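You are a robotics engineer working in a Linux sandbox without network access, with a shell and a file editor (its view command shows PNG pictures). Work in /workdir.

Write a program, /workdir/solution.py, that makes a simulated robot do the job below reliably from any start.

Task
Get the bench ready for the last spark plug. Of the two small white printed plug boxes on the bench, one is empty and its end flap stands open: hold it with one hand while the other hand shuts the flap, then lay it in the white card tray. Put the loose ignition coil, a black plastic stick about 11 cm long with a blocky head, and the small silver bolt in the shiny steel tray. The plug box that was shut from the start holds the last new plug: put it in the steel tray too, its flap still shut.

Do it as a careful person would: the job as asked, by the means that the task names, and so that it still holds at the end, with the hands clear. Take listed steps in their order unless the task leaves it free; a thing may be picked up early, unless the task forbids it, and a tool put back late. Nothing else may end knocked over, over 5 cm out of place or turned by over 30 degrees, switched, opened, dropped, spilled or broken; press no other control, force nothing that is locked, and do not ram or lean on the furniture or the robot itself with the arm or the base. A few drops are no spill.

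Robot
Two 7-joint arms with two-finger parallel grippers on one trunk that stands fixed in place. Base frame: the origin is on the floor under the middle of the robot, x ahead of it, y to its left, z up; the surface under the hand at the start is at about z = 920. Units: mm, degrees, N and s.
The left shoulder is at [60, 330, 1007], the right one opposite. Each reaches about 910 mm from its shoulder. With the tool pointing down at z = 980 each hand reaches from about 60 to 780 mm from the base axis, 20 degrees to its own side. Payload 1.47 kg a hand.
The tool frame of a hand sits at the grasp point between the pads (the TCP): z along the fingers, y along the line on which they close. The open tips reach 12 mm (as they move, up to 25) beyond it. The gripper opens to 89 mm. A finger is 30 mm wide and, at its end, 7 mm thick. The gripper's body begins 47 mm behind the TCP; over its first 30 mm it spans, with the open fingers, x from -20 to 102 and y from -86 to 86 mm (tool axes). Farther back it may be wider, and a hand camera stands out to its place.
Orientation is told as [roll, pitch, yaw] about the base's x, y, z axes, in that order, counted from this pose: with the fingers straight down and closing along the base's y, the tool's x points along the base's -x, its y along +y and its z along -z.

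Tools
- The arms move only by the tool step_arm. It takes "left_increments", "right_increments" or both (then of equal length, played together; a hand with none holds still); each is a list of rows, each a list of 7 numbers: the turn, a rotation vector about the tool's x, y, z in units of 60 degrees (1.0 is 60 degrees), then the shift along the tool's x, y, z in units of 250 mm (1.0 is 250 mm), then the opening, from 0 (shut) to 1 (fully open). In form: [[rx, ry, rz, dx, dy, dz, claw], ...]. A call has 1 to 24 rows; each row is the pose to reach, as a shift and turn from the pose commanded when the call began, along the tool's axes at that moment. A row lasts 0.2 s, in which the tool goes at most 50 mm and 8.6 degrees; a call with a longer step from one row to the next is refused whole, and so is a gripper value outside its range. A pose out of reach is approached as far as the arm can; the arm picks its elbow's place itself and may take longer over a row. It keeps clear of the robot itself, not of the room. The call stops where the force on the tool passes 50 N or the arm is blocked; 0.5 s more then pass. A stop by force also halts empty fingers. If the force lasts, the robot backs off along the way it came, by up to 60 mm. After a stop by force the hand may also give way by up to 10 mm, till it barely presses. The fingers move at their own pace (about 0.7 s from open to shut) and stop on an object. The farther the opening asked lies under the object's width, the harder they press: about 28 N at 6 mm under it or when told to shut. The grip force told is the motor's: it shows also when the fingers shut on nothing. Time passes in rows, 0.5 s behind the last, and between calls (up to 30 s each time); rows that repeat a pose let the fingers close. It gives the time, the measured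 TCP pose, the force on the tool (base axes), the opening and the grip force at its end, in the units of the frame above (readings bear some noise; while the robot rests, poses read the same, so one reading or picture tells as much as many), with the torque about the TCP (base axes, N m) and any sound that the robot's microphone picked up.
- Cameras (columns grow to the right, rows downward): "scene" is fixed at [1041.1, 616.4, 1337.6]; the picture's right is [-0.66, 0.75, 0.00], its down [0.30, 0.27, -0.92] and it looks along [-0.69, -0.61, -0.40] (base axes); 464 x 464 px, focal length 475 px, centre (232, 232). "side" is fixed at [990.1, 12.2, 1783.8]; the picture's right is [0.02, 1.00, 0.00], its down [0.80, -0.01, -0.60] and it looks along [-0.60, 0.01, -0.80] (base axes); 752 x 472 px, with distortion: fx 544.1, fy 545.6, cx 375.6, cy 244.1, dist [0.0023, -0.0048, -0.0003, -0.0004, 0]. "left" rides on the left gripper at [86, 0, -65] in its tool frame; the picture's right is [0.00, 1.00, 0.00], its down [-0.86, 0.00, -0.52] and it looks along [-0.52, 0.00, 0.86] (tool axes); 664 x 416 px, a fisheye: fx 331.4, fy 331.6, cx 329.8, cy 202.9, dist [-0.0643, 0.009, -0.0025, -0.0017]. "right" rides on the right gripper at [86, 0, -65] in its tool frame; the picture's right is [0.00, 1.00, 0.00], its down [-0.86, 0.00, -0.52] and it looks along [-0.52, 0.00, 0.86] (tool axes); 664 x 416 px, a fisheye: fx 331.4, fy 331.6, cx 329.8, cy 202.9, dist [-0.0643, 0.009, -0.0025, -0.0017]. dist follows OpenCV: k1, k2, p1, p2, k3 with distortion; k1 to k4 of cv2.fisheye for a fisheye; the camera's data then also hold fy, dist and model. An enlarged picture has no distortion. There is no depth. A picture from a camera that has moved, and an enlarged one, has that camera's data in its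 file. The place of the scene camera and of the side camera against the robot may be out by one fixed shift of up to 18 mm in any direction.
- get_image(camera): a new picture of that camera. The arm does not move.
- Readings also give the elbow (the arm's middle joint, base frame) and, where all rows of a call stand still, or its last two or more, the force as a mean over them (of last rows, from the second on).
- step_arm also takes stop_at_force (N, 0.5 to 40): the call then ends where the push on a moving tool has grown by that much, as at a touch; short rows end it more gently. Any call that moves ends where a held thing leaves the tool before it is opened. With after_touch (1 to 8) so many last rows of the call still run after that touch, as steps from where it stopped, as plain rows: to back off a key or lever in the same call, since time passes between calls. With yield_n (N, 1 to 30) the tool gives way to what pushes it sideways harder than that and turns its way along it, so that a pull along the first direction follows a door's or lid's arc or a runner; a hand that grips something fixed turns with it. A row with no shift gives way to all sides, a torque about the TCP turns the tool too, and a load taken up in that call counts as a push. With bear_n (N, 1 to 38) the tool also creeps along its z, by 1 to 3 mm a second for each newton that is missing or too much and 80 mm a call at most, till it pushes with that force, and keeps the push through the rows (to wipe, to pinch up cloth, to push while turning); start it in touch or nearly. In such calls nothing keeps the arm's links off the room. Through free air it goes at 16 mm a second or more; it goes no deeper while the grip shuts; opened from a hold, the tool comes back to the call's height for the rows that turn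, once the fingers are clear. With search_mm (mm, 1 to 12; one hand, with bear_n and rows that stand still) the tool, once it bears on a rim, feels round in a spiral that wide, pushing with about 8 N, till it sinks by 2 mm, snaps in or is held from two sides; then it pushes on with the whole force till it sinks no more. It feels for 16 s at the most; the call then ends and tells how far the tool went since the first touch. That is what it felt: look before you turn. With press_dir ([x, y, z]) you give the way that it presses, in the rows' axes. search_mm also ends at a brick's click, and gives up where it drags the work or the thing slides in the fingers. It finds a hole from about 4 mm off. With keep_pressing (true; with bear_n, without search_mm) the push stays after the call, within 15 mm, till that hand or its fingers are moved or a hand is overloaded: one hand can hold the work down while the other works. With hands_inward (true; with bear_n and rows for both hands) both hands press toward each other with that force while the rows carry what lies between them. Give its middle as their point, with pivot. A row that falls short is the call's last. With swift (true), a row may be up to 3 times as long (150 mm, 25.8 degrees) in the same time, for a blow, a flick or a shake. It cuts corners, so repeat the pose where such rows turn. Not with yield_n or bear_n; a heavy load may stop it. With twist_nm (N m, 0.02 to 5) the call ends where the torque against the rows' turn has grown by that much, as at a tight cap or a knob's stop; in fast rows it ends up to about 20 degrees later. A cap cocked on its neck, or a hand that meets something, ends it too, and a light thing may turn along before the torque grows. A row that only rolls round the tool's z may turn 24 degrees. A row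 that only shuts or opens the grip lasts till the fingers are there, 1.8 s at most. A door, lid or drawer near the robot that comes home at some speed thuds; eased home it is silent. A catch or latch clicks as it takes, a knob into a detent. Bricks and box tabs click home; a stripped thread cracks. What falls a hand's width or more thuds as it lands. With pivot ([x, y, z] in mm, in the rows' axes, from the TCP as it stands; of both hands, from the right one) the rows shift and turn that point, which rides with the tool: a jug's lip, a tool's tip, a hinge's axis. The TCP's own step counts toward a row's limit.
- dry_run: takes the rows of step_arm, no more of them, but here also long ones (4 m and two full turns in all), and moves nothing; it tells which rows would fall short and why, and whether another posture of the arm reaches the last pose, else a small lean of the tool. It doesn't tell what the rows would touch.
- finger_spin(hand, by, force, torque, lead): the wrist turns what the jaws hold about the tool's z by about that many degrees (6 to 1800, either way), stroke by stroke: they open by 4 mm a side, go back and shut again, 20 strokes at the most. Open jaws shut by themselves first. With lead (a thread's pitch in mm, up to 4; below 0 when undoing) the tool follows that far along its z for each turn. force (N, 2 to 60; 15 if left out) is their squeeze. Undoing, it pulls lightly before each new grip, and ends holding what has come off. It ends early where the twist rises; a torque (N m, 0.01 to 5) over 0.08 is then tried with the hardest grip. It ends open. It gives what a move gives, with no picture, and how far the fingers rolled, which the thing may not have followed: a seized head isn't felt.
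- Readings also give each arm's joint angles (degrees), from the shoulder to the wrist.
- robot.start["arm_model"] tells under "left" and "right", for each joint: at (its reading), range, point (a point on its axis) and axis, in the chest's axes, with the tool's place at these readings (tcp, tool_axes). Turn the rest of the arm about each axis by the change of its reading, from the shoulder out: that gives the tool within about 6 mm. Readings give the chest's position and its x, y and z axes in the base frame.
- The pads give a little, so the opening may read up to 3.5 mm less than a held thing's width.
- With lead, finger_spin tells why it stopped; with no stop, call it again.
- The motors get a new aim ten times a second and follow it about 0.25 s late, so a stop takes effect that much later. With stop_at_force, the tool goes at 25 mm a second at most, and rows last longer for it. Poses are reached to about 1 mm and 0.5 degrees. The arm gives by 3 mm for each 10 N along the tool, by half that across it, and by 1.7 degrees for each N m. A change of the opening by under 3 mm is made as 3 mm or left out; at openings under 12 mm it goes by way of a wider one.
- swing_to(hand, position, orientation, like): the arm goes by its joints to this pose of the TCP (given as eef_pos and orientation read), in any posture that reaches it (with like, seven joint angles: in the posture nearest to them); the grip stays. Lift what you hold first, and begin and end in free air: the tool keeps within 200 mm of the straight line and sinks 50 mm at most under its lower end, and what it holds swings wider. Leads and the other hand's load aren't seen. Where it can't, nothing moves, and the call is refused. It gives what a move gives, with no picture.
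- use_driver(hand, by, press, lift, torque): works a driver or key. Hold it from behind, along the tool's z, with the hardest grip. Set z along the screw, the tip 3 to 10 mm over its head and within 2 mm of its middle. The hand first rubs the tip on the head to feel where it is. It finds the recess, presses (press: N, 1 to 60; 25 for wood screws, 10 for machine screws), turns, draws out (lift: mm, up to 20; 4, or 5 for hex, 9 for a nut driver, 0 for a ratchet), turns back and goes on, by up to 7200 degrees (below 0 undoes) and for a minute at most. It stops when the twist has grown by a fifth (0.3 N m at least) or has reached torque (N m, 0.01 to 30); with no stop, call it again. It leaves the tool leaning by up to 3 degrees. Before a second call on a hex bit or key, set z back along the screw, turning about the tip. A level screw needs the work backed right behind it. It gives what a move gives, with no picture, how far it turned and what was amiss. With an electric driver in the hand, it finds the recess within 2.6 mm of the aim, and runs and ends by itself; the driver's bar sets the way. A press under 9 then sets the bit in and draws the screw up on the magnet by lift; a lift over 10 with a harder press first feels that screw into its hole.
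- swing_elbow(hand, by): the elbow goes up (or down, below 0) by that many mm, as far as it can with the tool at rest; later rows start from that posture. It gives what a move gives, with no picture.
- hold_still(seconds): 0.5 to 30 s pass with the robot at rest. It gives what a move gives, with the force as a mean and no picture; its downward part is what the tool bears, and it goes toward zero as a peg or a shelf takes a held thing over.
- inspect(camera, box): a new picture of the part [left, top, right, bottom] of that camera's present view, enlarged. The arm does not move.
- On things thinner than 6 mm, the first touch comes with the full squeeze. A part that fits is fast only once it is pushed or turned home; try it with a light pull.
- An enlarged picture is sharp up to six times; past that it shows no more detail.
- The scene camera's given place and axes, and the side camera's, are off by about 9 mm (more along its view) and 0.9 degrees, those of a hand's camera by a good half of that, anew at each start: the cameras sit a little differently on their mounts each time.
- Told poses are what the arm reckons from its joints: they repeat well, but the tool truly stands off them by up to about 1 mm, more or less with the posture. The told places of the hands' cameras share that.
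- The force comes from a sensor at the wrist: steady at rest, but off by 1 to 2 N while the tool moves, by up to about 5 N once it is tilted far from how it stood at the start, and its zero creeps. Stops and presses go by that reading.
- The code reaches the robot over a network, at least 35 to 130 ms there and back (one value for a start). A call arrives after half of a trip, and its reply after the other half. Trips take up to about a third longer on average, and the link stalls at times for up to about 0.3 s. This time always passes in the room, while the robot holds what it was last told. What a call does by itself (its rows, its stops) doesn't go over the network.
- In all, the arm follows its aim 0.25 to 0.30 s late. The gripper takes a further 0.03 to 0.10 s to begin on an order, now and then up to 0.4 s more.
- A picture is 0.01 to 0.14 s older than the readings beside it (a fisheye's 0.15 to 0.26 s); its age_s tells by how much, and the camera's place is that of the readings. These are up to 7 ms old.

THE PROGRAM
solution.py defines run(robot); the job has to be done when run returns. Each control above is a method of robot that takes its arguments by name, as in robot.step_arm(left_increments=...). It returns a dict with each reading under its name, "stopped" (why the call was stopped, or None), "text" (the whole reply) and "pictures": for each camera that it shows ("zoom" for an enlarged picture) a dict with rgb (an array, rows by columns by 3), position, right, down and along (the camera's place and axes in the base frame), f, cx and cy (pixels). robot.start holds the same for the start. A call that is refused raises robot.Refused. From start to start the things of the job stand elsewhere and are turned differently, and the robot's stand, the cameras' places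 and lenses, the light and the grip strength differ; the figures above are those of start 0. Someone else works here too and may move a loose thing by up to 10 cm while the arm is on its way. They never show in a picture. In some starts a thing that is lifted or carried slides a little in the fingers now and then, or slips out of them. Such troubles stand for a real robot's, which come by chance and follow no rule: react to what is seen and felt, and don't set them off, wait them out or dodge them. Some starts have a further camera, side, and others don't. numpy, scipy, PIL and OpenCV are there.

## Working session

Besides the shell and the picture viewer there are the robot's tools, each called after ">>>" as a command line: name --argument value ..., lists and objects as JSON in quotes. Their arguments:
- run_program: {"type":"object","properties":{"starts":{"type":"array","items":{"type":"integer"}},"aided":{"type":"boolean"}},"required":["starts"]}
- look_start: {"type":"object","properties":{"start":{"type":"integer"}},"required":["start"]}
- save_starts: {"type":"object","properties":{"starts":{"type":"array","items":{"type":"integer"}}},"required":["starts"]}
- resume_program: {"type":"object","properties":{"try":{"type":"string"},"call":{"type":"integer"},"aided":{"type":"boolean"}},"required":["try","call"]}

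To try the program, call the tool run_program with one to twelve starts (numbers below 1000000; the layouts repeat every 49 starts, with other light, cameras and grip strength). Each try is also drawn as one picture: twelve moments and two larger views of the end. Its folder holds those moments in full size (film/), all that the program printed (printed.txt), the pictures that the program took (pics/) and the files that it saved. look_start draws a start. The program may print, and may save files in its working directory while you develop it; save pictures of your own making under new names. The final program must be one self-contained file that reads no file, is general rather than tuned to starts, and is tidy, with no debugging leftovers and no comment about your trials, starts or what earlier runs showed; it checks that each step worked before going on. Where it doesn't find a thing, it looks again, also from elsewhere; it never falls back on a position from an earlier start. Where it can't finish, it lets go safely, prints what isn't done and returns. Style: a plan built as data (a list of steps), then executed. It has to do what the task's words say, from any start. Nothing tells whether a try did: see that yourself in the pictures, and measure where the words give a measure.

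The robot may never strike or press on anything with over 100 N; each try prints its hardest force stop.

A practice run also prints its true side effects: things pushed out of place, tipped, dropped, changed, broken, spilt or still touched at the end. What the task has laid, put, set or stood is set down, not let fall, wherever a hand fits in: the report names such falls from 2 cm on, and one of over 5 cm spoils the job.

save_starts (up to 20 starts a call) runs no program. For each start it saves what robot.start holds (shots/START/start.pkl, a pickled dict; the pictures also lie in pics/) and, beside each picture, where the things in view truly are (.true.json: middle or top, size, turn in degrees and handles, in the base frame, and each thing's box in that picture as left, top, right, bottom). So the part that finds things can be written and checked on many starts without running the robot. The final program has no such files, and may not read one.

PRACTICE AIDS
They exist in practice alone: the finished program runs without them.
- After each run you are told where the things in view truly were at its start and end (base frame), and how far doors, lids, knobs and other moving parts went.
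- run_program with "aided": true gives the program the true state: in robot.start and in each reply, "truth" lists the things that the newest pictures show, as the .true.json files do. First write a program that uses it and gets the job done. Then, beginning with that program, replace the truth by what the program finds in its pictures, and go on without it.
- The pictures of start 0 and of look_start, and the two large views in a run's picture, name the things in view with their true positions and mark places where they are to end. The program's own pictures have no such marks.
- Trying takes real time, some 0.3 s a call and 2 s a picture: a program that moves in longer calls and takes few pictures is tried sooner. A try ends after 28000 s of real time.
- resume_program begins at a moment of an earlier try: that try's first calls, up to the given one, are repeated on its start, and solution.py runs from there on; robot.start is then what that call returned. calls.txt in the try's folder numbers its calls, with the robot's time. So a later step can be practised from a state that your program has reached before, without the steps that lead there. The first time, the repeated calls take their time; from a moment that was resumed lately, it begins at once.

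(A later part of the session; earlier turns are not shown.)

```bash
cd /workdir && ls && wc -l src/* && cat src/00_head.py src/10_view.py src/20_shapes.py
```

```text
__pycache__
dev
pics
runs
shots
solution.py
src
start0
  136 src/00_head.py
  177 src/10_view.py
  176 src/20_shapes.py
  231 src/30_find.py
  221 src/40_arm.py
  207 src/50_plan.py
  394 src/60_job.py
   46 src/70_run.py
 1588 total
"""Get the bench ready for the last spark plug.

Lengths are in mm, angles in degrees, poses are 4 x 4 matrices in the base frame.
The frame of a thing has x along its length and z up, and lies on its long axis.
"""
from collections import Counter
from copy import copy
from dataclasses import dataclass, field
from functools import lru_cache
from itertools import combinations, product

import cv2
import numpy as np
from scipy.optimize import least_squares
from scipy.spatial.transform import Rotation

BENCH = 920.0
X, Y, Z = np.eye(3)
HANDS = ("right", "left")


class Trouble(Exception):
    """A step did not work out; the message says what was seen or felt."""


# ---------------------------------------------------------------- geometry

def turn(axis, degrees):
    """The rotation matrix about a unit axis."""
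    angle = np.radians(degrees)
    skew = np.array([[0, -axis[2], axis[1]], [axis[2], 0, -axis[0]], [-axis[1], axis[0], 0]])
    return np.eye(3) + np.sin(angle) * skew + (1 - np.cos(angle)) * skew @ skew


def frame(position=(0, 0, 0), axes=np.eye(3)):
    pose = np.eye(4)
    pose[:3, :3], pose[:3, 3] = axes, position
    return pose


def lying(x, y, z, yaw):
    return frame((x, y, z), turn(Z, yaw))


def levelled(pose, z):
    return lying(*pose[:2, 3], z, heading(pose[:3, 0]))


def shifted(pose, offset):
    return frame(offset) @ pose


def inverse(pose):
    return frame(-pose[:3, :3].T @ pose[:3, 3], pose[:3, :3].T)


def placed(pose, points):
    return np.asarray(points, float) @ pose[:3, :3].T + pose[:3, 3]


def unit(vector):
    return vector / np.linalg.norm(vector, axis=-1, keepdims=True)


def heading(vector):
    return np.degrees(np.arctan2(vector[1], vector[0]))


def apart(a, b):
    """The distance between two poses, seen from above."""
    return np.linalg.norm(a[:2, 3] - b[:2, 3])


def rotvec(axes):
    return Rotation.from_matrix(axes).as_rotvec(degrees=True)


def angle_between(a, b):
    return np.linalg.norm(rotvec(a[:3, :3].T @ b[:3, :3]))


def difference(a, b):
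    """How far two poses differ, with a degree counted as a millimetre."""
    return np.linalg.norm(a[:3, 3] - b[:3, 3]) + angle_between(a, b)


def between(a, b, share):
    spin = Rotation.from_rotvec(share * rotvec(a[:3, :3].T @ b[:3, :3]), degrees=True).as_matrix()
    return frame(a[:3, 3] + share * (b[:3, 3] - a[:3, 3]), a[:3, :3] @ spin)


def line(a, b, stride=40.0):
    """The poses of a straight way, one for each row of a move."""
    count = int(max(np.linalg.norm(b[:3, 3] - a[:3, 3]) / stride, angle_between(a, b) / 7.5)) + 1
    return [between(a, b, (k + 1) / count) for k in range(count)]


def facing(yaw, lean=0.0):
    """Tool axes with the fingers down and the camera towards yaw, then leant so that the camera rises."""
    return turn(Z, yaw) @ np.diag([1.0, -1.0, -1.0]) @ turn(Y, lean)


def nudge(values):
    """The pose of a shift and a rotation vector."""
    return frame(values[:3], Rotation.from_rotvec(values[3:], degrees=True).as_matrix())


def block(xs, ys, zs, spacing=5.0):
    """Points that fill a block."""
    ticks = [np.linspace(a, b, int(np.ceil(abs(b - a) / spacing)) + 1) for a, b in (xs, ys, zs)]
    return np.stack(np.meshgrid(*ticks), -1).reshape(-1, 3)


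def tip_reach(gap):
    """How far the finger tips stand beyond the TCP at an opening."""
    return np.sqrt(55.0 ** 2 - ((gap - 18.0) / 2) ** 2) - 30.0


def jaw_blocks(gap):
    """The fingers, their linkage and the front of the gripper's body, in the tool frame."""
    tip, inner = tip_reach(gap), gap / 2
    finger = [((-15, 15), (inner, inner + 7), (tip - 8, tip)),
              ((-15, 15), (inner, inner + 14), (tip - 38, tip - 8)),
              ((-17, 17), (inner, inner + 30), (tip - 56, tip - 38)),
              ((-19, 19), (inner, max(inner + 42, 62)), (tip - 80, tip - 56))]
    mirrored = [(xs, (-ys[1], -ys[0]), zs) for xs, ys, zs in finger]
    return finger + mirrored + [((-26, 26), (-52, 52), (-80, -47))]


@lru_cache(maxsize=None)
def hand_points(gap):
    """Points that stand for the whole hand with its camera, in the tool frame."""
    blocks = jaw_blocks(gap) + [((66, 104), (-18, 18), (-90, -47)), ((-56, -26), (-25, 25), (-130, -90))]
    return np.concatenate([block(*spans, 7.5 if spans[2][1] > 0 else 15) for spans in blocks])


# ---------------------------------------------------------------- pictures

@dataclass
class Sheet:
    """A level grid of cells: rows run along y, columns along x."""
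    x: float
    y: float
    columns: int
    rows: int
    cell: float

    @classmethod
    def around(cls, point, reach, cell):
        count = 2 * int(reach / cell) + 1
        return cls(point[0] - count // 2 * cell, point[1] - count // 2 * cell, count, count, cell)

    def points(self, z):
        columns, rows = np.meshgrid(np.arange(self.columns), np.arange(self.rows))
        return self.point(columns, rows, z)

    def point(self, column, row, z):
        x, y = self.x + column * self.cell, self.y + row * self.cell
        return np.stack([x, y, np.full_like(x, z, dtype=float)], -1)

    def cells(self, points):
        return (np.asarray(points)[..., :2] - (self.x, self.y)) / self.cell


def sample(image, pixels, outside=0.0):
    """The image's values at pixels that lie between its grid points."""
    spots = np.asarray(pixels, np.float32).reshape(-1, 2)
    count = len(spots)
    grid = np.resize(spots, (count // 1024 + 1, np.clip(count, 1, 1024), 2))
    values = cv2.remap(image, grid, None, cv2.INTER_LINEAR, borderValue=(outside,) * 4)
    return values.reshape(-1, *image.shape[2:])[:count].reshape(*np.shape(pixels)[:-1], *image.shape[2:])


def blurred(image, sigma):
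    return cv2.GaussianBlur(image, (0, 0), sigma)


class View:
    """One picture of a hand's fisheye camera, with the geometry that it was taken with."""

    def __init__(self, picture, tool, gap, mount_error):
        self.rgb = np.asarray(picture["rgb"], np.float32)
        self.told = frame(picture["position"], np.c_[picture["right"], picture["down"], picture["along"]])
        self.focal = np.array([picture["f"], picture.get("fy", picture["f"])])
        self.centre = np.array([picture["cx"], picture["cy"]])
        self.bend = picture["dist"]
        self.tool, self.gap = tool, gap
        self.correct(mount_error)
        self.tone = self.tones()

    def correct(self, mount_error):
        """Takes the camera's true place on its mount into account."""
        self.pose = self.told @ mount_error
        self.eye = self.pose[:3, 3]
        self.clear = self.unhidden()

    def pixels(self, points):
        local = (np.asarray(points, float) - self.eye) @ self.pose[:3, :3]
        off = np.maximum(np.linalg.norm(local[..., :2], axis=-1, keepdims=True), 1e-9)
        return self.centre + self.focal * local[..., :2] / off * self.bent(np.arctan2(off, local[..., 2:]))

    def bent(self, angle):
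        square = np.minimum(angle, 1.3) ** 2
        k1, k2, k3, k4 = self.bend
        return angle * (1 + square * (k1 + square * (k2 + square * (k3 + square * k4))))

    def unhidden(self):
        """1 where the picture shows the room rather than the hand or the lens's rim."""
        rows, columns = np.indices(self.rgb.shape[:2])
        mask = (np.hypot(columns - self.centre[0], rows - self.centre[1]) < 0.475 * rows.shape[1]).astype(np.uint8)
        for spans in jaw_blocks(self.gap):
            cv2.fillConvexPoly(mask, self.silhouette(placed(self.tool, block(*spans, 15))), 0)
        return cv2.erode(mask, np.ones((7, 7), np.uint8), borderValue=0).astype(np.float32)

    def silhouette(self, points):
        return cv2.convexHull(np.clip(self.pixels(points), -9999, 9999).round().astype(np.int32))

    def without(self, points, margin=3.0):
        """This view, leaving out what a convex body and a margin around it cover."""
        view, outline = copy(self), self.silhouette(points)
        width = 2 * margin * self.focal[0] / np.linalg.norm(points.mean(0) - self.eye)
        view.clear = cv2.polylines(cv2.fillConvexPoly(self.clear.copy(), outline, 0), [outline], True, 0,
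                                   int(width) + 1)
        return view

    def tones(self):
        """How much cooler (bluer) and how much lighter than the bench's wood each pixel is."""
        logs = np.log(blurred(self.rgb, 0.7) + 10)
        tone = np.dstack([logs[..., 2] - logs[..., 0], logs.mean(-1)])
        spots = block((250, 850), (-600, 600), (BENCH, BENCH), 8)
        weights = self.shows(spots) * self.detail(spots)
        values = sample(tone, self.pixels(spots))
        order = np.argsort(values[:, 0])
        share = np.cumsum(weights[order]) / max(weights.sum(), 1e-9)
        wood = order[(share > 0.1) & (share < 0.7) & (weights[order] > 0)]
        return tone - (np.average(values[wood], 0, weights[wood]) if len(wood) else tone.mean((0, 1))).astype("f4")

    def detail(self, points):
        """Pixels to the square mm of a level surface at these points."""
        rays = self.eye - points
        return self.focal[0] ** 2 * np.maximum(rays[..., 2], 1.0) / np.linalg.norm(rays, axis=-1) ** 3

    def shows(self, points):
        return sample(self.clear, self.pixels(points)) > 0.99

    def flat(self, sheet, z, image):
        """The picture laid out on a level plane, and where that is valid."""
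        pixels = self.pixels(sheet.points(z))
        return sample(image, pixels), sample(self.clear, pixels) > 0.99


WORK_AREA = Sheet(150.0, -660.0, 440, 661, 2.0)


def grain_matches(views):
    """Pairs of bench points at which two views show the same patch of wood grain."""
    half, search = 16, 11
    grains = []
    for view in views:
        light, valid = view.flat(WORK_AREA, BENCH, view.tone[..., 1].copy())
        steep = np.linalg.norm(WORK_AREA.points(BENCH) - view.eye, axis=-1) < 1.7 * (view.eye[2] - BENCH)
        grains.append((np.tanh((blurred(light, 0.8) - blurred(light, 5.0)) / 0.06), valid & steep))
    matches = []
    for a, b in combinations(range(len(views)), 2):
        reach = half + search
        shared = cv2.erode((grains[a][1] & grains[b][1]).astype(np.uint8), np.ones((2 * reach + 1,) * 2, np.uint8),
                           borderValue=0)
        for row, column in 12 * np.argwhere(shared[::12, ::12]):
            patch = grains[a][0][row - half:row + half + 1, column - half:column + half + 1]
            field = grains[b][0][row - reach:row + reach + 1, column - reach:column + reach + 1]
            score = cv2.matchTemplate(field, patch, cv2.TM_CCOEFF_NORMED)
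            _, best, _, (u, v) = cv2.minMaxLoc(score)
            if best < 0.6 or not (0 < u < 2 * search and 0 < v < 2 * search):
                continue
            dv, du = np.gradient(score[v - 1:v + 2, u - 1:u + 2])
            mixed = (du[2, 1] - du[0, 1]) / 2
            curve = -np.array([[2 * (du[1, 2] - du[1, 1]), mixed], [mixed, 2 * (dv[2, 1] - dv[1, 1])]])
            if np.linalg.eigvalsh(curve)[0] < 0.004:
                continue
            slide = np.linalg.solve(curve, [du[1, 1], dv[1, 1]]) + (u - search, v - search)
            here = WORK_AREA.point(column, row, BENCH)
            there = WORK_AREA.point(column + slide[0], row + slide[1], BENCH)
            matches.append((a, b, placed(inverse(views[a].pose), here), placed(inverse(views[b].pose), there),
                            np.linalg.cholesky(curve / (1.05 - best)).T))
    return matches


def calibrate(views, mount_error):
    """The error of the camera's mount that makes all views of the bench's grain agree."""
    for _ in range(2):
        matches = grain_matches(views)
        if len(matches) < 20:
            break
        first, second, rays_first, rays_second, weights = map(np.array, zip(*matches))
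        told = np.array([view.told for view in views])

        def misfit(values):
            poses = told @ nudge(values)
            spots = []
            for index, rays in ((first, rays_first), (second, rays_second)):
                eyes, rays = poses[index, :3, 3], np.einsum("nij,nj->ni", poses[index, :3, :3], rays)
                spots.append((eyes + rays * (BENCH - eyes[:, 2:]) / rays[:, 2:])[:, :2])
            return np.r_[np.einsum("nij,nj->ni", weights, spots[0] - spots[1]).ravel(), values / (8, 8, 8, 1, 1, 1)]

        values = np.zeros(6)
        for loss, scale in (("soft_l1", 1.0), ("cauchy", 0.5)):
            values = least_squares(misfit, values, loss=loss, f_scale=scale).x
        mount_error = nudge(values)
        for view in views:
            view.correct(mount_error)
    return mount_error


# ---------------------------------------------------------------- what the things look like

EDGE_TONE = np.float32([0.15, 0.3])


def ramp(values, start, end):
    return np.clip((values - start) / (end - start), 0, 1)


def plain(tone):
    """White, grey or black, as opposed to wood and to strong colours."""
    return ramp(tone[..., 0], 0.07, 0.2) * ramp(tone[..., 0], 1.2, 0.9)


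def paper(tone):
    return ramp(tone[..., 0], 0.07, 0.2) * ramp(tone[..., 1], -0.35, 0.15)


def black(tone):
    return plain(tone + np.float32([0.07, 0])) * ramp(tone[..., 1], -0.1, -0.5)


def clutter(tone):
    """Anything but bare wood, which turns warmer in the shade."""
    cool, light = tone[..., 0], tone[..., 1]
    return np.maximum.reduce([ramp(cool, 0.13, 0.27), ramp(cool - 0.3 * light, -0.15, -0.27),
                              ramp(light, -0.9, -1.3) * ramp(cool, -0.15, 0.05)])


def edge(start, end, faces, radius=0.0, spacing=4.0):
    """Samples of an edge: place, direction, the normals of its two faces, and a radius if it is round."""
    start, end = np.array(start, float), np.array(end, float)
    count = max(int(np.linalg.norm(end - start) / spacing), 1)
    return [np.r_[start + (end - start) * (k + 0.5) / count, unit(end - start), *faces, radius] for k in range(count)]


def cuboid_edges(xs, ys, zs, spacing=4.0):
    spans, samples = (xs, ys, zs), []
    for along, first, second in product(range(3), (0, 1), (0, 1)):
        a, b = (along + 1) % 3, (along + 2) % 3
        ends = np.zeros((2, 3))
        ends[:, along], ends[:, a], ends[:, b] = spans[along], spans[a][first], spans[b][second]
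        samples += edge(*ends, (np.eye(3)[a] * (2 * first - 1), np.eye(3)[b] * (2 * second - 1)), 0, spacing)
    return samples


def rod_edges(start, end, radius, spacing=4.0):
    return [sample for side in (Y, -Y) for sample in edge(start * X, end * X, (side, 0 * side), radius, spacing)]


def rim_edges(outline, z):
    samples = []
    for start, end in zip(outline, np.roll(outline, -1, 0)):
        along = np.r_[end - start, 0]
        samples += edge(np.r_[start, z], np.r_[end, z], (Z, unit(np.cross(along, Z))), spacing=6.0)
    return samples


def rounded(half_length, half_width, radius):
    """The outline of a rectangle with round corners, anticlockwise."""
    angles = np.radians([quarter + step for quarter in range(0, 360, 90) for step in (0.1, 30, 60, 89.9)])
    ways = np.c_[np.cos(angles), np.sin(angles)]
    return np.sign(ways) * (half_length - radius, half_width - radius) + radius * ways


def mirrored_outline(upper):
    """The outline of a thing that is alike on both sides, from the points of one side, tip first."""
    upper = np.array(upper, float)
    return np.r_[upper, upper[::-1] * (1, -1)]


@dataclass(eq=False)
class Shape:
    """What a thing looks like as it lies.

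    Its frame is `rest` above what it lies on and `top` under its highest part; the outline shows best at `level`.
    `marks` are pairs of points of which the first is bluer. A sighting counts from the merit `least` on, and
    `wary` weighs the signs that the outline is only part of something larger.
    """
    rest: float
    top: float
    level: float
    outline: np.ndarray
    colour: callable
    edges: list
    least: float
    wary: float
    marks: tuple = ()
    two_ended: bool = True

    def __post_init__(self):
        self.edges = np.array(self.edges)
        self.reach = np.linalg.norm(self.outline, axis=1).max()
        self.margin = min(9.0, 0.4 * self.reach)
        spots = block((-1, 1), (-1, 1), (0, 0), 0.035) * (self.reach + self.margin) + Z * self.level
        depth = self.depth(spots)
        self.inner = spots[depth > 0.2 * self.margin]
        ring = spots[(depth < -0.3 * self.margin) & (depth > -self.margin)]
        beyond = block((0.3 * self.margin, min(0.7 * self.reach, 24)), (-1, 1), (0, 0), 1) * (1, 0.5 * self.margin, 1)
        self.around = [ring[ring[:, 1] > 0], ring[ring[:, 1] < 0],
                       (self.outline[:, 0].max(), 0, self.level) + beyond,
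                       (self.outline[:, 0].min(), 0, self.level) - beyond]
        rim = np.concatenate([np.linspace(a, b, int(np.linalg.norm(b - a) / 6) + 1, endpoint=False)
                              for a, b in zip(self.outline, np.roll(self.outline, -1, 0))])
        self.body = np.concatenate([np.c_[rim, np.full(len(rim), z)] for z in (-self.rest, self.top)])

    def depth(self, points):
        """How far inside the outline points lie, seen from above; negative outside."""
        start, run = self.outline, np.roll(self.outline, -1, 0) - self.outline
        offset = np.asarray(points)[..., None, :2] - start
        along = np.clip((offset * run).sum(-1) / (run * run).sum(-1), 0, 1)
        distance = np.linalg.norm(offset - along[..., None] * run, axis=-1).min(-1)
        crossing = (offset[..., 1] < 0) != (offset[..., 1] < run[:, 1])
        side = (offset[..., 0] * run[:, 1] - offset[..., 1] * run[:, 0]) * run[:, 1] < 0
        return np.where((crossing & side).sum(-1) % 2, distance, -distance)


BOX_WIDTH = 25
HINGE = np.array([51.0, 0.0, 12.5])
FLAP_LENGTH = 25.0
FLAP_OPEN = 130.0


def on_flap(angle, along, across=0.0):
    """A point of the flap in the box's frame; the flap hangs from the hinge at 0 and is level at 90."""
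    return HINGE + along * np.array([np.sin(np.radians(angle)), 0, -np.cos(np.radians(angle))]) + across * Y


def flap_edges(angle):
    corners = [on_flap(angle, along, across) for along, across in
               ((2, -12.5), (FLAP_LENGTH, -12.5), (FLAP_LENGTH, 12.5), (2, 12.5))]
    return [sample for a, b in zip(corners, corners[1:]) for sample in edge(a, b, (Z, 0 * Z), spacing=2.5)]


def flap_face(angle):
    return np.array([on_flap(angle, along, across) for along, across in product((10, 14, 18, 22), (-9, -3, 3, 9))])


def box_shape(flap=None):
    """A plug box with a green band at its far end and a blue digit by its flap, which is shut or at an angle."""
    band = block((-48.5, -42), (-9, 9), (12.5, 12.5), 6.5)
    digit = block((44.5, 44.5), (-8, 9), (12.5, 12.5), 3.5)
    marks = np.r_[band, digit], np.r_[block((-38, -37.5), (-9, 9), (12.5, 12.5), 6.5), digit - 8 * X]
    edges = cuboid_edges((-50, 50.5), (-12.5, 12.5), (-12.5, 12.5)) + edge((-40, -12, 12.5), (-40, 12, 12.5), (Z, Z))
    end = 50.5 if flap is None else on_flap(flap, FLAP_LENGTH)[0]
    shape = Shape(12.5, 12.5, 12.5, mirrored_outline([(end, 12.5), (-50, 12.5)]), paper,
                  edges + ([] if flap is None else flap_edges(flap)), 0.44, 0.4, marks)
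    if flap is not None:
        shape.body = np.r_[shape.body, [on_flap(flap, FLAP_LENGTH, y) for y in (-12.5, 12.5)]]
    return shape


def coil_shape(side):
    """The coil, whose mounting tab sticks out to one side (1 or -1) of its head."""
    plain_side = [(54, 10.5), (-17, 10.5), (-17, 15), (-43, 15), (-43, 5), (-54, 5)]
    tab_side = plain_side[:3] + [(-31, 15), (-31, 33), (-38, 33), (-38, 15)] + plain_side[3:]
    outline = np.r_[np.array(tab_side) * (1, side), np.array(plain_side[::-1]) * (1, -side)]
    edges = (cuboid_edges((-43, -17), (-15, 15), (-12, 12)) + rod_edges(-12, 52, 10.7, 3.0)
             + cuboid_edges((-53, -46), (-5, 5), (-4, 4)) + edge((55, -7, 0), (55, 7, 0), (X, 0 * X), spacing=2.0))
    tab = block((-36, -33), (22 * side, 30 * side), (2, 2), 3)
    return Shape(12.0, 13.0, 2.0, outline, black, edges, 0.58, 0.6, (tab, tab * (1, -1, 1)))


SHUT_BOX, OPEN_BOX = box_shape(), box_shape(FLAP_OPEN)
COILS = coil_shape(1), coil_shape(-1)
BOLT = Shape(4.5, 7.0, 0.0, mirrored_outline([(13.5, 3), (-7, 3), (-7, 5.5), (-14.5, 4.5)]), plain,
             rod_edges(-6, 13, 3.0, 2.0) + rod_edges(-14, -10, 4.5, 1.3) + rod_edges(-9, -7.5, 5.9, 0.7)
             + edge((13.8, -2, 0), (13.8, 2, 0), (X, 0 * X), spacing=1.0)
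             + edge((-14.7, -3, 0), (-14.7, 3, 0), (-X, 0 * X), spacing=1.5), 0.42, 1.2)
CARD_TRAY = Shape(0.0, 30.0, 30.0, rounded(70, 45, 1), plain, cuboid_edges((-70, 70), (-45, 45), (0, 30), 7.0),
                  0.38, 0.3, two_ended=False)
STEEL_TRAY = Shape(0.0, 25.0, 24.5, rounded(74.5, 54.5, 16), plain,
                   rim_edges(rounded(74.5, 54.5, 16), 24.5) + rim_edges(rounded(72, 52, 13.5), 24.5),
                   0.48, 0.2, two_ended=False)
```

```bash
cd /workdir && cat src/30_find.py src/40_arm.py
```

```text
# ---------------------------------------------------------------- finding things

@dataclass
class Sighting:
    """A shape fitted to pictures, and how well each kind of evidence bears it out (0 to 1)."""
    shape: Shape
    pose: np.ndarray
    edges: float
    seen: float
    marks: float
    inner: float
    around: float

    @property
    def match(self):
        return self.edges + 0.25 * self.marks

    @property
    def merit(self):
        return self.match - 0.5 * (1 - self.inner) - self.shape.wary * self.around

    @property
    def sure(self):
        return self.merit >= self.shape.least and self.seen > 0.3


def best_views(views, point, count=4):
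    """The views that show the most detail at a point."""
    near = np.r_[[point], point + 25 * X[None], point - 25 * X[None], point + 25 * Y[None], point - 25 * Y[None]]
    merit = [view.detail(point) * view.shows(near).mean() ** 2 for view in views]
    return [views[k] for k in np.argsort(merit)[::-1][:count] if merit[k] > 0.15 * max(merit)]


def edge_pairs(edges, eye, spread):
    """Points just to either side of the edges that can be seen from a place, with a weight for each pair."""
    place, along, first, second, radius = np.split(edges, [3, 6, 9, 12], axis=1)
    ray = unit(eye - place)
    across = unit(np.cross(along, ray))
    across *= np.where(((first + second) * across).sum(1, keepdims=True) < 0, -1, 1)
    facing = ((first * ray).sum(1) > 0.05).astype(int) + ((second * ray).sum(1) > 0.05)
    weight = np.where(second.any(1), np.choose(facing, (0, 1, 0.6)), 1)
    middle, shown = place + radius * across, weight > 0
    return (middle - spread * across)[shown], (middle + spread * across)[shown], weight[shown]


def tones_at(view, poses, points):
    """The tones at points of a thing for each of its possible poses, and whether the view shows them."""
    pixels = view.pixels(points @ poses[:, :3, :3].transpose(0, 2, 1) + poses[:, None, :3, 3])
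    return sample(view.tone, pixels), sample(view.clear, pixels) > 0.99


def edge_evidence(edges, views, poses, spread):
    """For each pose, how clearly the edges show; and the share of them that is in view."""
    total, shown, possible = np.zeros(len(poses)), np.zeros(len(poses)), 1e-9
    middle = poses[len(poses) // 2]
    for view in views:
        grain = np.linalg.norm(view.eye - middle[:3, 3]) / view.focal[0]
        inner, outer, weight = edge_pairs(edges, placed(inverse(middle), view.eye), max(spread, 1.3 * grain))
        (a, shows_a), (b, shows_b) = tones_at(view, poses, inner), tones_at(view, poses, outer)
        contrast = (((a - b) / EDGE_TONE) ** 2).sum(-1) ** 0.75
        weight = weight / grain
        total += (shows_a * shows_b * contrast / (1 + contrast)) @ weight
        shown += (shows_a * shows_b) @ weight
        possible += weight.sum()
    return total / np.maximum(shown, 0.35 * possible), shown / possible


def mark_evidence(shape, views, poses):
    """For each pose, how clearly the shape's print shows where it should."""
    if not shape.marks or not views:
        return np.zeros(len(poses))
    values = []
    for view in views:
        (ink, shows_ink), (blank, shows_blank) = (tones_at(view, poses, points) for points in shape.marks)
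        values.append((np.tanh((ink[..., 0] - blank[..., 0]) / 0.35) * shows_ink * shows_blank).mean(1))
    return np.mean(values, 0)


def colour_evidence(colour, views, pose, points):
    """The share of a thing's points that show a colour."""
    total, weight = 0.0, 1e-9
    for view in views:
        tone, shows = tones_at(view, pose[None], points)
        total += (colour(tone) * shows).sum() * view.detail(pose[:3, 3])
        weight += max(shows.sum(), 0.3 * len(points)) * view.detail(pose[:3, 3])
    return total / weight


def surround_evidence(shape, views, pose):
    """How much there is but wood beyond a shape's outline, at its ends or along its sides; the unseen counts a bit."""
    beside = [view.without(placed(pose, shape.body), 1.0) for view in views]
    shares = [colour_evidence(clutter, beside, pose, points)
              + 0.3 * (1 - np.any([view.shows(placed(pose, points)) for view in views], 0).mean())
              for points in shape.around]
    return np.sqrt(np.mean(np.square(shares)))


def variations(pose, freedoms, spans, counts):
    """Poses on a grid around one; freedoms 0 to 2 are shifts along its axes, 3 to 5 turns about them."""
    steps = np.zeros((int(np.prod(counts)), 6))
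    steps[:, freedoms] = list(product(*(np.linspace(-s, s, n) if n > 1 else [0] for s, n in zip(spans, counts))))
    moves = np.tile(np.eye(4), (len(steps), 1, 1))
    moves[:, :3, :3], moves[:, :3, 3] = Rotation.from_rotvec(steps[:, 3:], degrees=True).as_matrix(), steps[:, :3]
    return pose @ moves


LEVEL_FREEDOMS, HELD_FREEDOMS = [0, 1, 5], [0, 2, 4]


def fit(shape, views, pose, spans=(8, 6, 8), freedoms=LEVEL_FREEDOMS, on_wood=True):
    """Moves a shape from a rough pose to where it fits the views best."""
    spans = np.array(spans, float)
    counts = 2 * np.clip(np.ceil(spans / (2, 2, 3)), 2, 7).astype(int) + 1
    for _ in range(4):
        poses = variations(pose, freedoms, spans, counts)
        steps = 2 * spans / (counts - 1)
        merit = edge_evidence(shape.edges, views, poses, steps[:2].max())[0]
        merit += 0.25 * mark_evidence(shape, views, poses) - 0.001 * np.linalg.norm(poses - pose, axis=(1, 2))
        pose = poses[np.argmax(merit)]
        spans, counts = steps * 0.9, np.array([5, 5, 5])
    return judge(shape, views, pose, on_wood)


def judge(shape, views, pose, on_wood=True):
    edges, seen = edge_evidence(shape.edges, views, pose[None], 1.2)
    return Sighting(shape, pose, edges[0], seen[0], mark_evidence(shape, views, pose[None])[0],
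                    colour_evidence(shape.colour, views, pose, shape.inner),
                    surround_evidence(shape, views, pose) if on_wood else 0.0)


def overview(views, sheet, z, colour):
    """All views merged on a level plane: a colour's share, and edges as vectors of twice their direction."""
    total = np.zeros((sheet.rows, sheet.columns, 3), np.float32)
    weights = np.full((sheet.rows, sheet.columns, 1), 1e-4, np.float32)
    for view in views:
        tone, valid = view.flat(sheet, z, blurred(view.tone, 0.8))
        dy, dx = np.gradient(tone / EDGE_TONE * (2.5 / sheet.cell), axis=(0, 1))
        xx, yy, xy = (dx * dx).sum(-1), (dy * dy).sum(-1), (dx * dy).sum(-1)
        weight = (valid * view.detail(sheet.points(z)) ** 2)[..., None].astype(np.float32)
        total += weight * np.dstack([colour(tone), (xx - yy) / (1 + xx + yy), 2 * xy / (1 + xx + yy)])
        weights += weight
    return total / weights


def template(shape, yaw, cell):
    """What a shape that is turned by yaw looks like in an overview."""
    size = 2 * int((shape.reach + shape.margin) / cell + 2) + 1
    outline = shape.outline @ turn(Z, yaw)[:2, :2].T / cell + size // 2
    corners = np.round(16 * outline).astype(np.int32)
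    body = cv2.fillPoly(np.zeros((size, size), np.uint8), [corners], 1, shift=4)
    ring = (cv2.distanceTransform(1 - body, cv2.DIST_L2, 3) * cell < shape.margin) & (body == 0)
    lines = np.zeros((size, size, 3), np.float32)
    for start, end in zip(corners, np.roll(corners, -1, 0)):
        double = 2 * np.radians(heading(end - start))
        cv2.line(lines, start.tolist(), end.tolist(), (1.0, -np.cos(double), -np.sin(double)), 1, shift=4)
    lines /= lines[..., 0].sum()
    lines[..., 0] = 0.7 * (body / body.sum() - ring / ring.sum())
    return lines


def likely_poses(shape, views, sheet, floor, count):
    """The rough poses at which an overview looks most like the shape."""
    layers = cv2.split(overview(views, sheet, floor + shape.rest + shape.level, shape.colour))
    yaws = np.arange(0, 360 if shape.two_ended else 180, 7.5 if shape.reach > 30 else 15)
    best, best_yaw = np.full(layers[0].shape, -1, np.float32), np.zeros(layers[0].shape)
    for yaw in yaws:
        kernels = cv2.split(template(shape, yaw, sheet.cell))
        score = sum(cv2.filter2D(a, -1, b, borderType=cv2.BORDER_CONSTANT) for a, b in zip(layers, kernels))
        best_yaw[score > best] = yaw
        best = np.maximum(best, score)
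    poses = []
    for _ in range(count):
        _, score, _, (column, row) = cv2.minMaxLoc(best)
        if score < 0.3:
            break
        poses.append(lying(*sheet.point(column, row, floor + shape.rest), best_yaw[row, column]))
        outline = sheet.cells(placed(poses[-1], np.c_[shape.outline, 0 * shape.outline[:, 0]])).astype(np.int32)
        cv2.fillPoly(best, [outline], -1)
        cv2.polylines(best, [outline], True, -1, int(8 / sheet.cell))
    return poses


def search(shapes, views, sheet, count, allowed, floor=BENCH):
    """Sightings on a sheet of a thing that has one of these shapes, the best first."""
    sightings = []
    for rough in [pose for pose in likely_poses(shapes[0], views, sheet, floor, 3 * count) if allowed(pose)][:count]:
        near = best_views(views, rough[:3, 3])
        turns = (0, 180) if shapes[0].two_ended else (0,)
        spans = (22, 4, 6) if shapes[0] in (SHUT_BOX, OPEN_BOX) else (8, 6, 8)
        fits = [fit(shape, near, rough @ lying(0, 0, 0, yaw), spans, on_wood=floor == BENCH)
                for shape, yaw in product(shapes, turns) if near]
        sightings += sorted(fits, key=lambda sighting: -sighting.merit)[:1]
    return sorted(sightings, key=lambda sighting: -sighting.merit)


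def flap_evidence(views, pose, angles):
    """How clearly a box's flap shows at the likeliest of these angles."""
    views = [view.without(placed(pose, SHUT_BOX.body), 0.5) for view in views]
    return max(np.sqrt(edge_evidence(np.array(flap_edges(angle)), views, pose[None], 1.5)[0][0]
                       * colour_evidence(plain, views, pose, flap_face(angle))) for angle in angles)


def bench_outline(views):
    """The outline of the wooden top, in cells of the work area."""
    wood = overview(views, WORK_AREA, BENCH, lambda tone: 1 - clutter(tone))[..., 0] > 0.5
    wood = cv2.morphologyEx(wood.astype(np.uint8), cv2.MORPH_OPEN, np.ones((11, 11), np.uint8))
    patches = cv2.findContours(wood, cv2.RETR_EXTERNAL, cv2.CHAIN_APPROX_SIMPLE)[0]
    if not patches:
        raise Trouble("the bench's top is not to be seen")
    return cv2.convexHull(max(patches, key=cv2.contourArea))


@dataclass
class Room:
    """How far each cell of a sheet lies from the nearest thing in the way; negative within it."""
    sheet: Sheet
    distances: np.ndarray

    @classmethod
    def seen(cls, views, sheet):
        layers = overview(views, sheet, BENCH + 14, clutter)
        taken = ((layers[..., 0] > 0.5) | (np.linalg.norm(layers[..., 1:], axis=-1) > 0.3)).astype(np.uint8)
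        taken = cv2.morphologyEx(taken, cv2.MORPH_CLOSE, np.ones((int(12 / sheet.cell) | 1,) * 2, np.uint8))
        taken = cv2.morphologyEx(taken, cv2.MORPH_OPEN, np.ones((3, 3), np.uint8))
        outside, inside = (np.minimum(cv2.distanceTransform(m, cv2.DIST_L2, 5), 99) for m in (1 - taken, taken))
        return cls(sheet, (outside - inside) * sheet.cell)

    def at(self, points):
        return sample(self.distances.astype(np.float32), self.sheet.cells(points))


# ---------------------------------------------------------------- the arms

FULL_GAP = 89.0
CARRY_HEIGHT = BENCH + 45
LOOKOUT_HEIGHT = BENCH + 150
WRIST_BEHIND, WRIST_ASIDE, STRETCH = 247.0, 76.0, 638.0


class Link:
    """The robot's controls, and the newest of each reading."""

    def __init__(self, robot):
        self.robot, self.readings, self.clicks = robot, robot.start, 0

    def call(self, control, **arguments):
        try:
            reply = getattr(self.robot, control)(**arguments)
        except self.robot.Refused as refusal:
            raise Trouble(f"the robot refused {control} ({refusal})") from None
        self.readings = {**self.readings, **reply}
        self.clicks += "click" in str(reply.get("heard"))
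        return reply


class Arm:
    """One arm: its geometry, its moves, its camera and what it holds."""

    def __init__(self, link, name):
        self.link, self.name, self.side = link, name, 1 if name == "left" else -1
        model = link.readings["arm_model"][name]
        chest = frame(link.readings["chest position"], np.array(link.readings["chest axes"]).T)
        self.zero = np.array(model["at"])
        self.limits = np.array(model["range"])
        self.points = placed(chest, model["point"])
        self.axes = unit(np.array(model["axis"]) @ chest[:3, :3].T)
        self.tool = chest @ frame(model["tcp"], Rotation.from_matrix(np.transpose(model["tool_axes"])).as_matrix())
        self.shoulder = self.points[0]
        self.rest = frame((330, 500 * self.side, BENCH + 300), facing(30 * self.side))
        self.mount_error = np.eye(4)
        self.asked = FULL_GAP
        self.load = self.held = self.released = None

    def read(self, name):
        return self.link.readings[f"{self.name}_{name}"]

    @property
    def pose(self):
        axes = Rotation.from_euler("xyz", self.read("orientation"), degrees=True).as_matrix() @ facing(180)
        return frame(self.read("eef_pos"), axes)

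    def outward(self, point):
        return unit((point - self.shoulder) * (1, 1, 0))

    def overreach(self, pose):
        """By how much the wrist would be too far from the shoulder."""
        outward, along = self.outward(pose[:3, 3]), pose[:3, 2]
        wrist = pose[:3, 3] - WRIST_BEHIND * along - WRIST_ASIDE * unit(outward - along * (outward @ along))
        return np.linalg.norm(wrist - self.shoulder) - STRETCH

    def forward(self, joints):
        """The tool's pose at these joint angles, and a point and the axis of each joint."""
        moved, points, axes = np.eye(4), [], []
        for point, axis, angle in zip(self.points, self.axes, joints - self.zero):
            points.append(placed(moved, point))
            axes.append(moved[:3, :3] @ axis)
            spin = turn(axis, angle)
            moved = moved @ frame(point - spin @ point, spin)
        return moved @ self.tool, np.array(points), np.array(axes)

    def posture(self, pose):
        """Joint angles well within their ranges that reach a pose with the elbow up, or None."""
        if self.overreach(pose) > 0:
            return None
        joints = np.array([heading(self.outward(pose[:3, 3])) * self.axes[0, 2], 10, 0, 80, 0, 80, 0])
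        now, _, axes = self.forward(joints)
        joints[6] = axes[6, 2] * (heading(pose[:3, 0]) - heading(now[:3, 0]))
        untwist = np.array([0, 0, 0.03, 0, 0.015, 0, 0]) ** 2
        for _ in range(40):
            now, points, axes = self.forward(joints)
            error = np.r_[pose[:3, 3] - now[:3, 3], 5 * rotvec(pose[:3, :3] @ now[:3, :3].T)]
            slopes = np.r_[np.radians(np.cross(axes, now[:3, 3] - points)).T, 5 * axes.T]
            damping = np.diag(untwist + 1e-3 + 5e-5 * min(error @ error, 1e4))
            step = np.linalg.solve(slopes.T @ slopes + damping, slopes.T @ error - untwist * joints)
            joints = joints + step * min(1, 20 / np.abs(step).max())
            if np.linalg.norm(error) < 0.3:
                break
        joints[6] = (joints[6] + 180) % 360 - 180
        within = (joints > self.limits[:, 0] + 12) & (joints < self.limits[:, 1] - 12)
        return joints if np.linalg.norm(error) < 1 and within.all() and abs(joints[2]) < 40 else None

    def required_posture(self, pose):
        joints = self.posture(pose)
        if joints is None:
            raise Trouble(f"the {self.name} hand cannot reach {pose[:3, 3].round()}")
        return joints

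    def strain(self, pose):
        """A cost that grows near the ends of the arm's reach and of the wrist's turn."""
        joints = self.posture(pose)
        if joints is None:
            return np.inf
        return 6 * ramp(abs(joints[6]), 110, 165) + 2 * ramp(self.overreach(pose), -15, 0) + 0.005 * abs(joints[6])

    def lookout(self, point, axes, height=LOOKOUT_HEIGHT):
        """A pose that points at a place from a height, as near to these axes as the arm can take."""
        tangent = np.cross(self.outward(point), Z)
        for yaw, tilt in product((0, 15, -15, 45, -45, 180), range(0, 50, 5)):
            turned = turn(tangent, tilt) @ turn(Z, yaw) @ axes
            pose = frame(point + turned[:, 2] * (height - point[2]) / turned[2, 2], turned)
            if turned[2, 2] < -0.5 and self.posture(pose) is not None:
                return pose
        raise Trouble(f"the {self.name} hand cannot look at {point.round()}")

    @staticmethod
    def hover(pose, gap, load=np.empty((0, 3))):
        """The pose, drawn back along the fingers till the hand and a load's points are at carrying height."""
        lowest = placed(pose, np.r_[hand_points(gap), load])[:, 2].min()
        return shifted(pose, pose[:3, 2] * (CARRY_HEIGHT - lowest) / pose[2, 2])

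    def load_points(self):
        return placed(self.held, self.load.shape.body) if self.load else np.empty((0, 3))

    def above(self, pose):
        """Where the hand, as it is now, hovers over a pose."""
        return self.hover(pose, self.load.width if self.load else round(self.asked), self.load_points())

    def play(self, path, gaps=None, feel=None):
        """Moves through poses; with feel, only till the push on the tool grows by that much. Tells if it touched."""
        gaps = np.broadcast_to(self.asked if gaps is None else gaps, len(path))
        guard = {"stop_at_force": feel} if feel else {}
        for first in range(0, len(path), 20):
            base = inverse(self.pose)
            rows = [np.r_[rotvec((base @ pose)[:3, :3]) / 60, (base @ pose)[:3, 3] / 250, gap / FULL_GAP].tolist()
                    for pose, gap in zip(path[first:first + 20], gaps[first:])]
            stopped = self.link.call("step_arm", **{f"{self.name}_increments": rows}, **guard)["stopped"]
            self.asked = float(gaps[first + len(rows) - 1])
            self.check_load()
            if stopped and not feel:
                raise Trouble(f"the {self.name} arm stopped ({stopped})")
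            if stopped:
                return True
        return False

    def glide(self, pose, gap=None, stride=40.0):
        self.play(line(self.pose, pose, stride), gap)
        self.check_arrival(pose)

    def set_gap(self, gap):
        if gap != self.asked:
            self.play([self.pose], gap)

    def carry(self, goal):
        """Goes to a pose no lower than the carrying height, turning the way round that the wrist allows."""
        if difference(self.pose, goal) < 25:
            return self.glide(goal)
        start, joints = self.pose, self.required_posture(goal)
        yaws = [heading(self.forward(on_way)[0][:3, 0]) for on_way in np.linspace(self.read("joint angles"), joints, 9)]
        yaw = np.diff(np.unwrap(yaws, period=360)).sum()
        unturned = frame(goal[:3, 3], turn(Z, -yaw) @ goal[:3, :3])
        count = int(max(np.linalg.norm(goal[:3, 3] - start[:3, 3]) / 30, (abs(yaw) + angle_between(start, unturned)) / 7))
        outline, path = np.r_[hand_points(round(self.asked)), self.load_points()], [start]
        for share in np.arange(1, count + 1) / (count + 1):
            pose = between(start, unturned, share)
            pose[:3, :3] = turn(Z, share * yaw) @ pose[:3, :3]
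            pose[2, 3] += max(CARRY_HEIGHT - placed(pose, outline)[:, 2].min(), 0)
            pose[:3, 3] -= 1.1 * max(self.overreach(pose), 0) * self.outward(pose[:3, 3])
            path += line(path[-1], pose, 45)
        self.play(path[1:] + line(path[-1], goal, 45))
        self.check_arrival(goal)

    def rise(self):
        """Draws the hand back along its fingers, and up to where it can swing freely."""
        pose = self.pose
        if pose[2, 3] < LOOKOUT_HEIGHT - 15:
            hover = max(self.above(pose), pose, key=lambda p: p[2, 3])
            below = hover[:3, 3] + hover[:3, 2] * (BENCH + 12 - hover[2, 3]) / hover[2, 2]
            self.play(line(pose, hover, 20) + line(hover, self.lookout(below, hover[:3, :3])))

    def swing(self, goal):
        """Takes the empty hand through free air to a pose, and the arm into its best posture there."""
        if difference(self.pose, goal) < 3:
            return
        self.rise()
        joints = self.required_posture(goal)
        angles = Rotation.from_matrix(goal[:3, :3] @ facing(180)).as_euler("xyz", degrees=True)
        try:
            self.link.call("swing_to", hand=self.name, position=goal[:3, 3].tolist(), orientation=angles.tolist(),
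                           like=joints.tolist())
        except Trouble:
            self.carry(goal)
        self.check_arrival(goal)

    def park(self):
        self.swing(self.rest)

    def view(self):
        """The newest picture of this hand's camera."""
        return View(self.link.readings["pictures"][self.name], self.pose, self.read("finger_gap"), self.mount_error)

    def look(self):
        self.link.call("hold_still", seconds=0.5)
        self.link.call("get_image", camera=self.name)
        self.check_load()
        return self.view()

    def check_arrival(self, goal):
        if difference(self.pose, goal) > 12:
            raise Trouble(f"the {self.name} hand fell short of {goal[:3, 3].round()}")

    def check_load(self):
        """Notices when the fingers have shut on nothing."""
        if self.load and self.read("finger_gap") < self.asked + 1.5:
            self.let_go()
            raise Trouble(f"the {self.released.name} is not between the fingers")

    def let_go(self):
        """Notes that the load should now lie under where it was held."""
        self.load.pose = levelled(self.pose @ self.held, BENCH + self.load.shape.rest)
        self.released, self.load, self.held = self.load, None, None
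```

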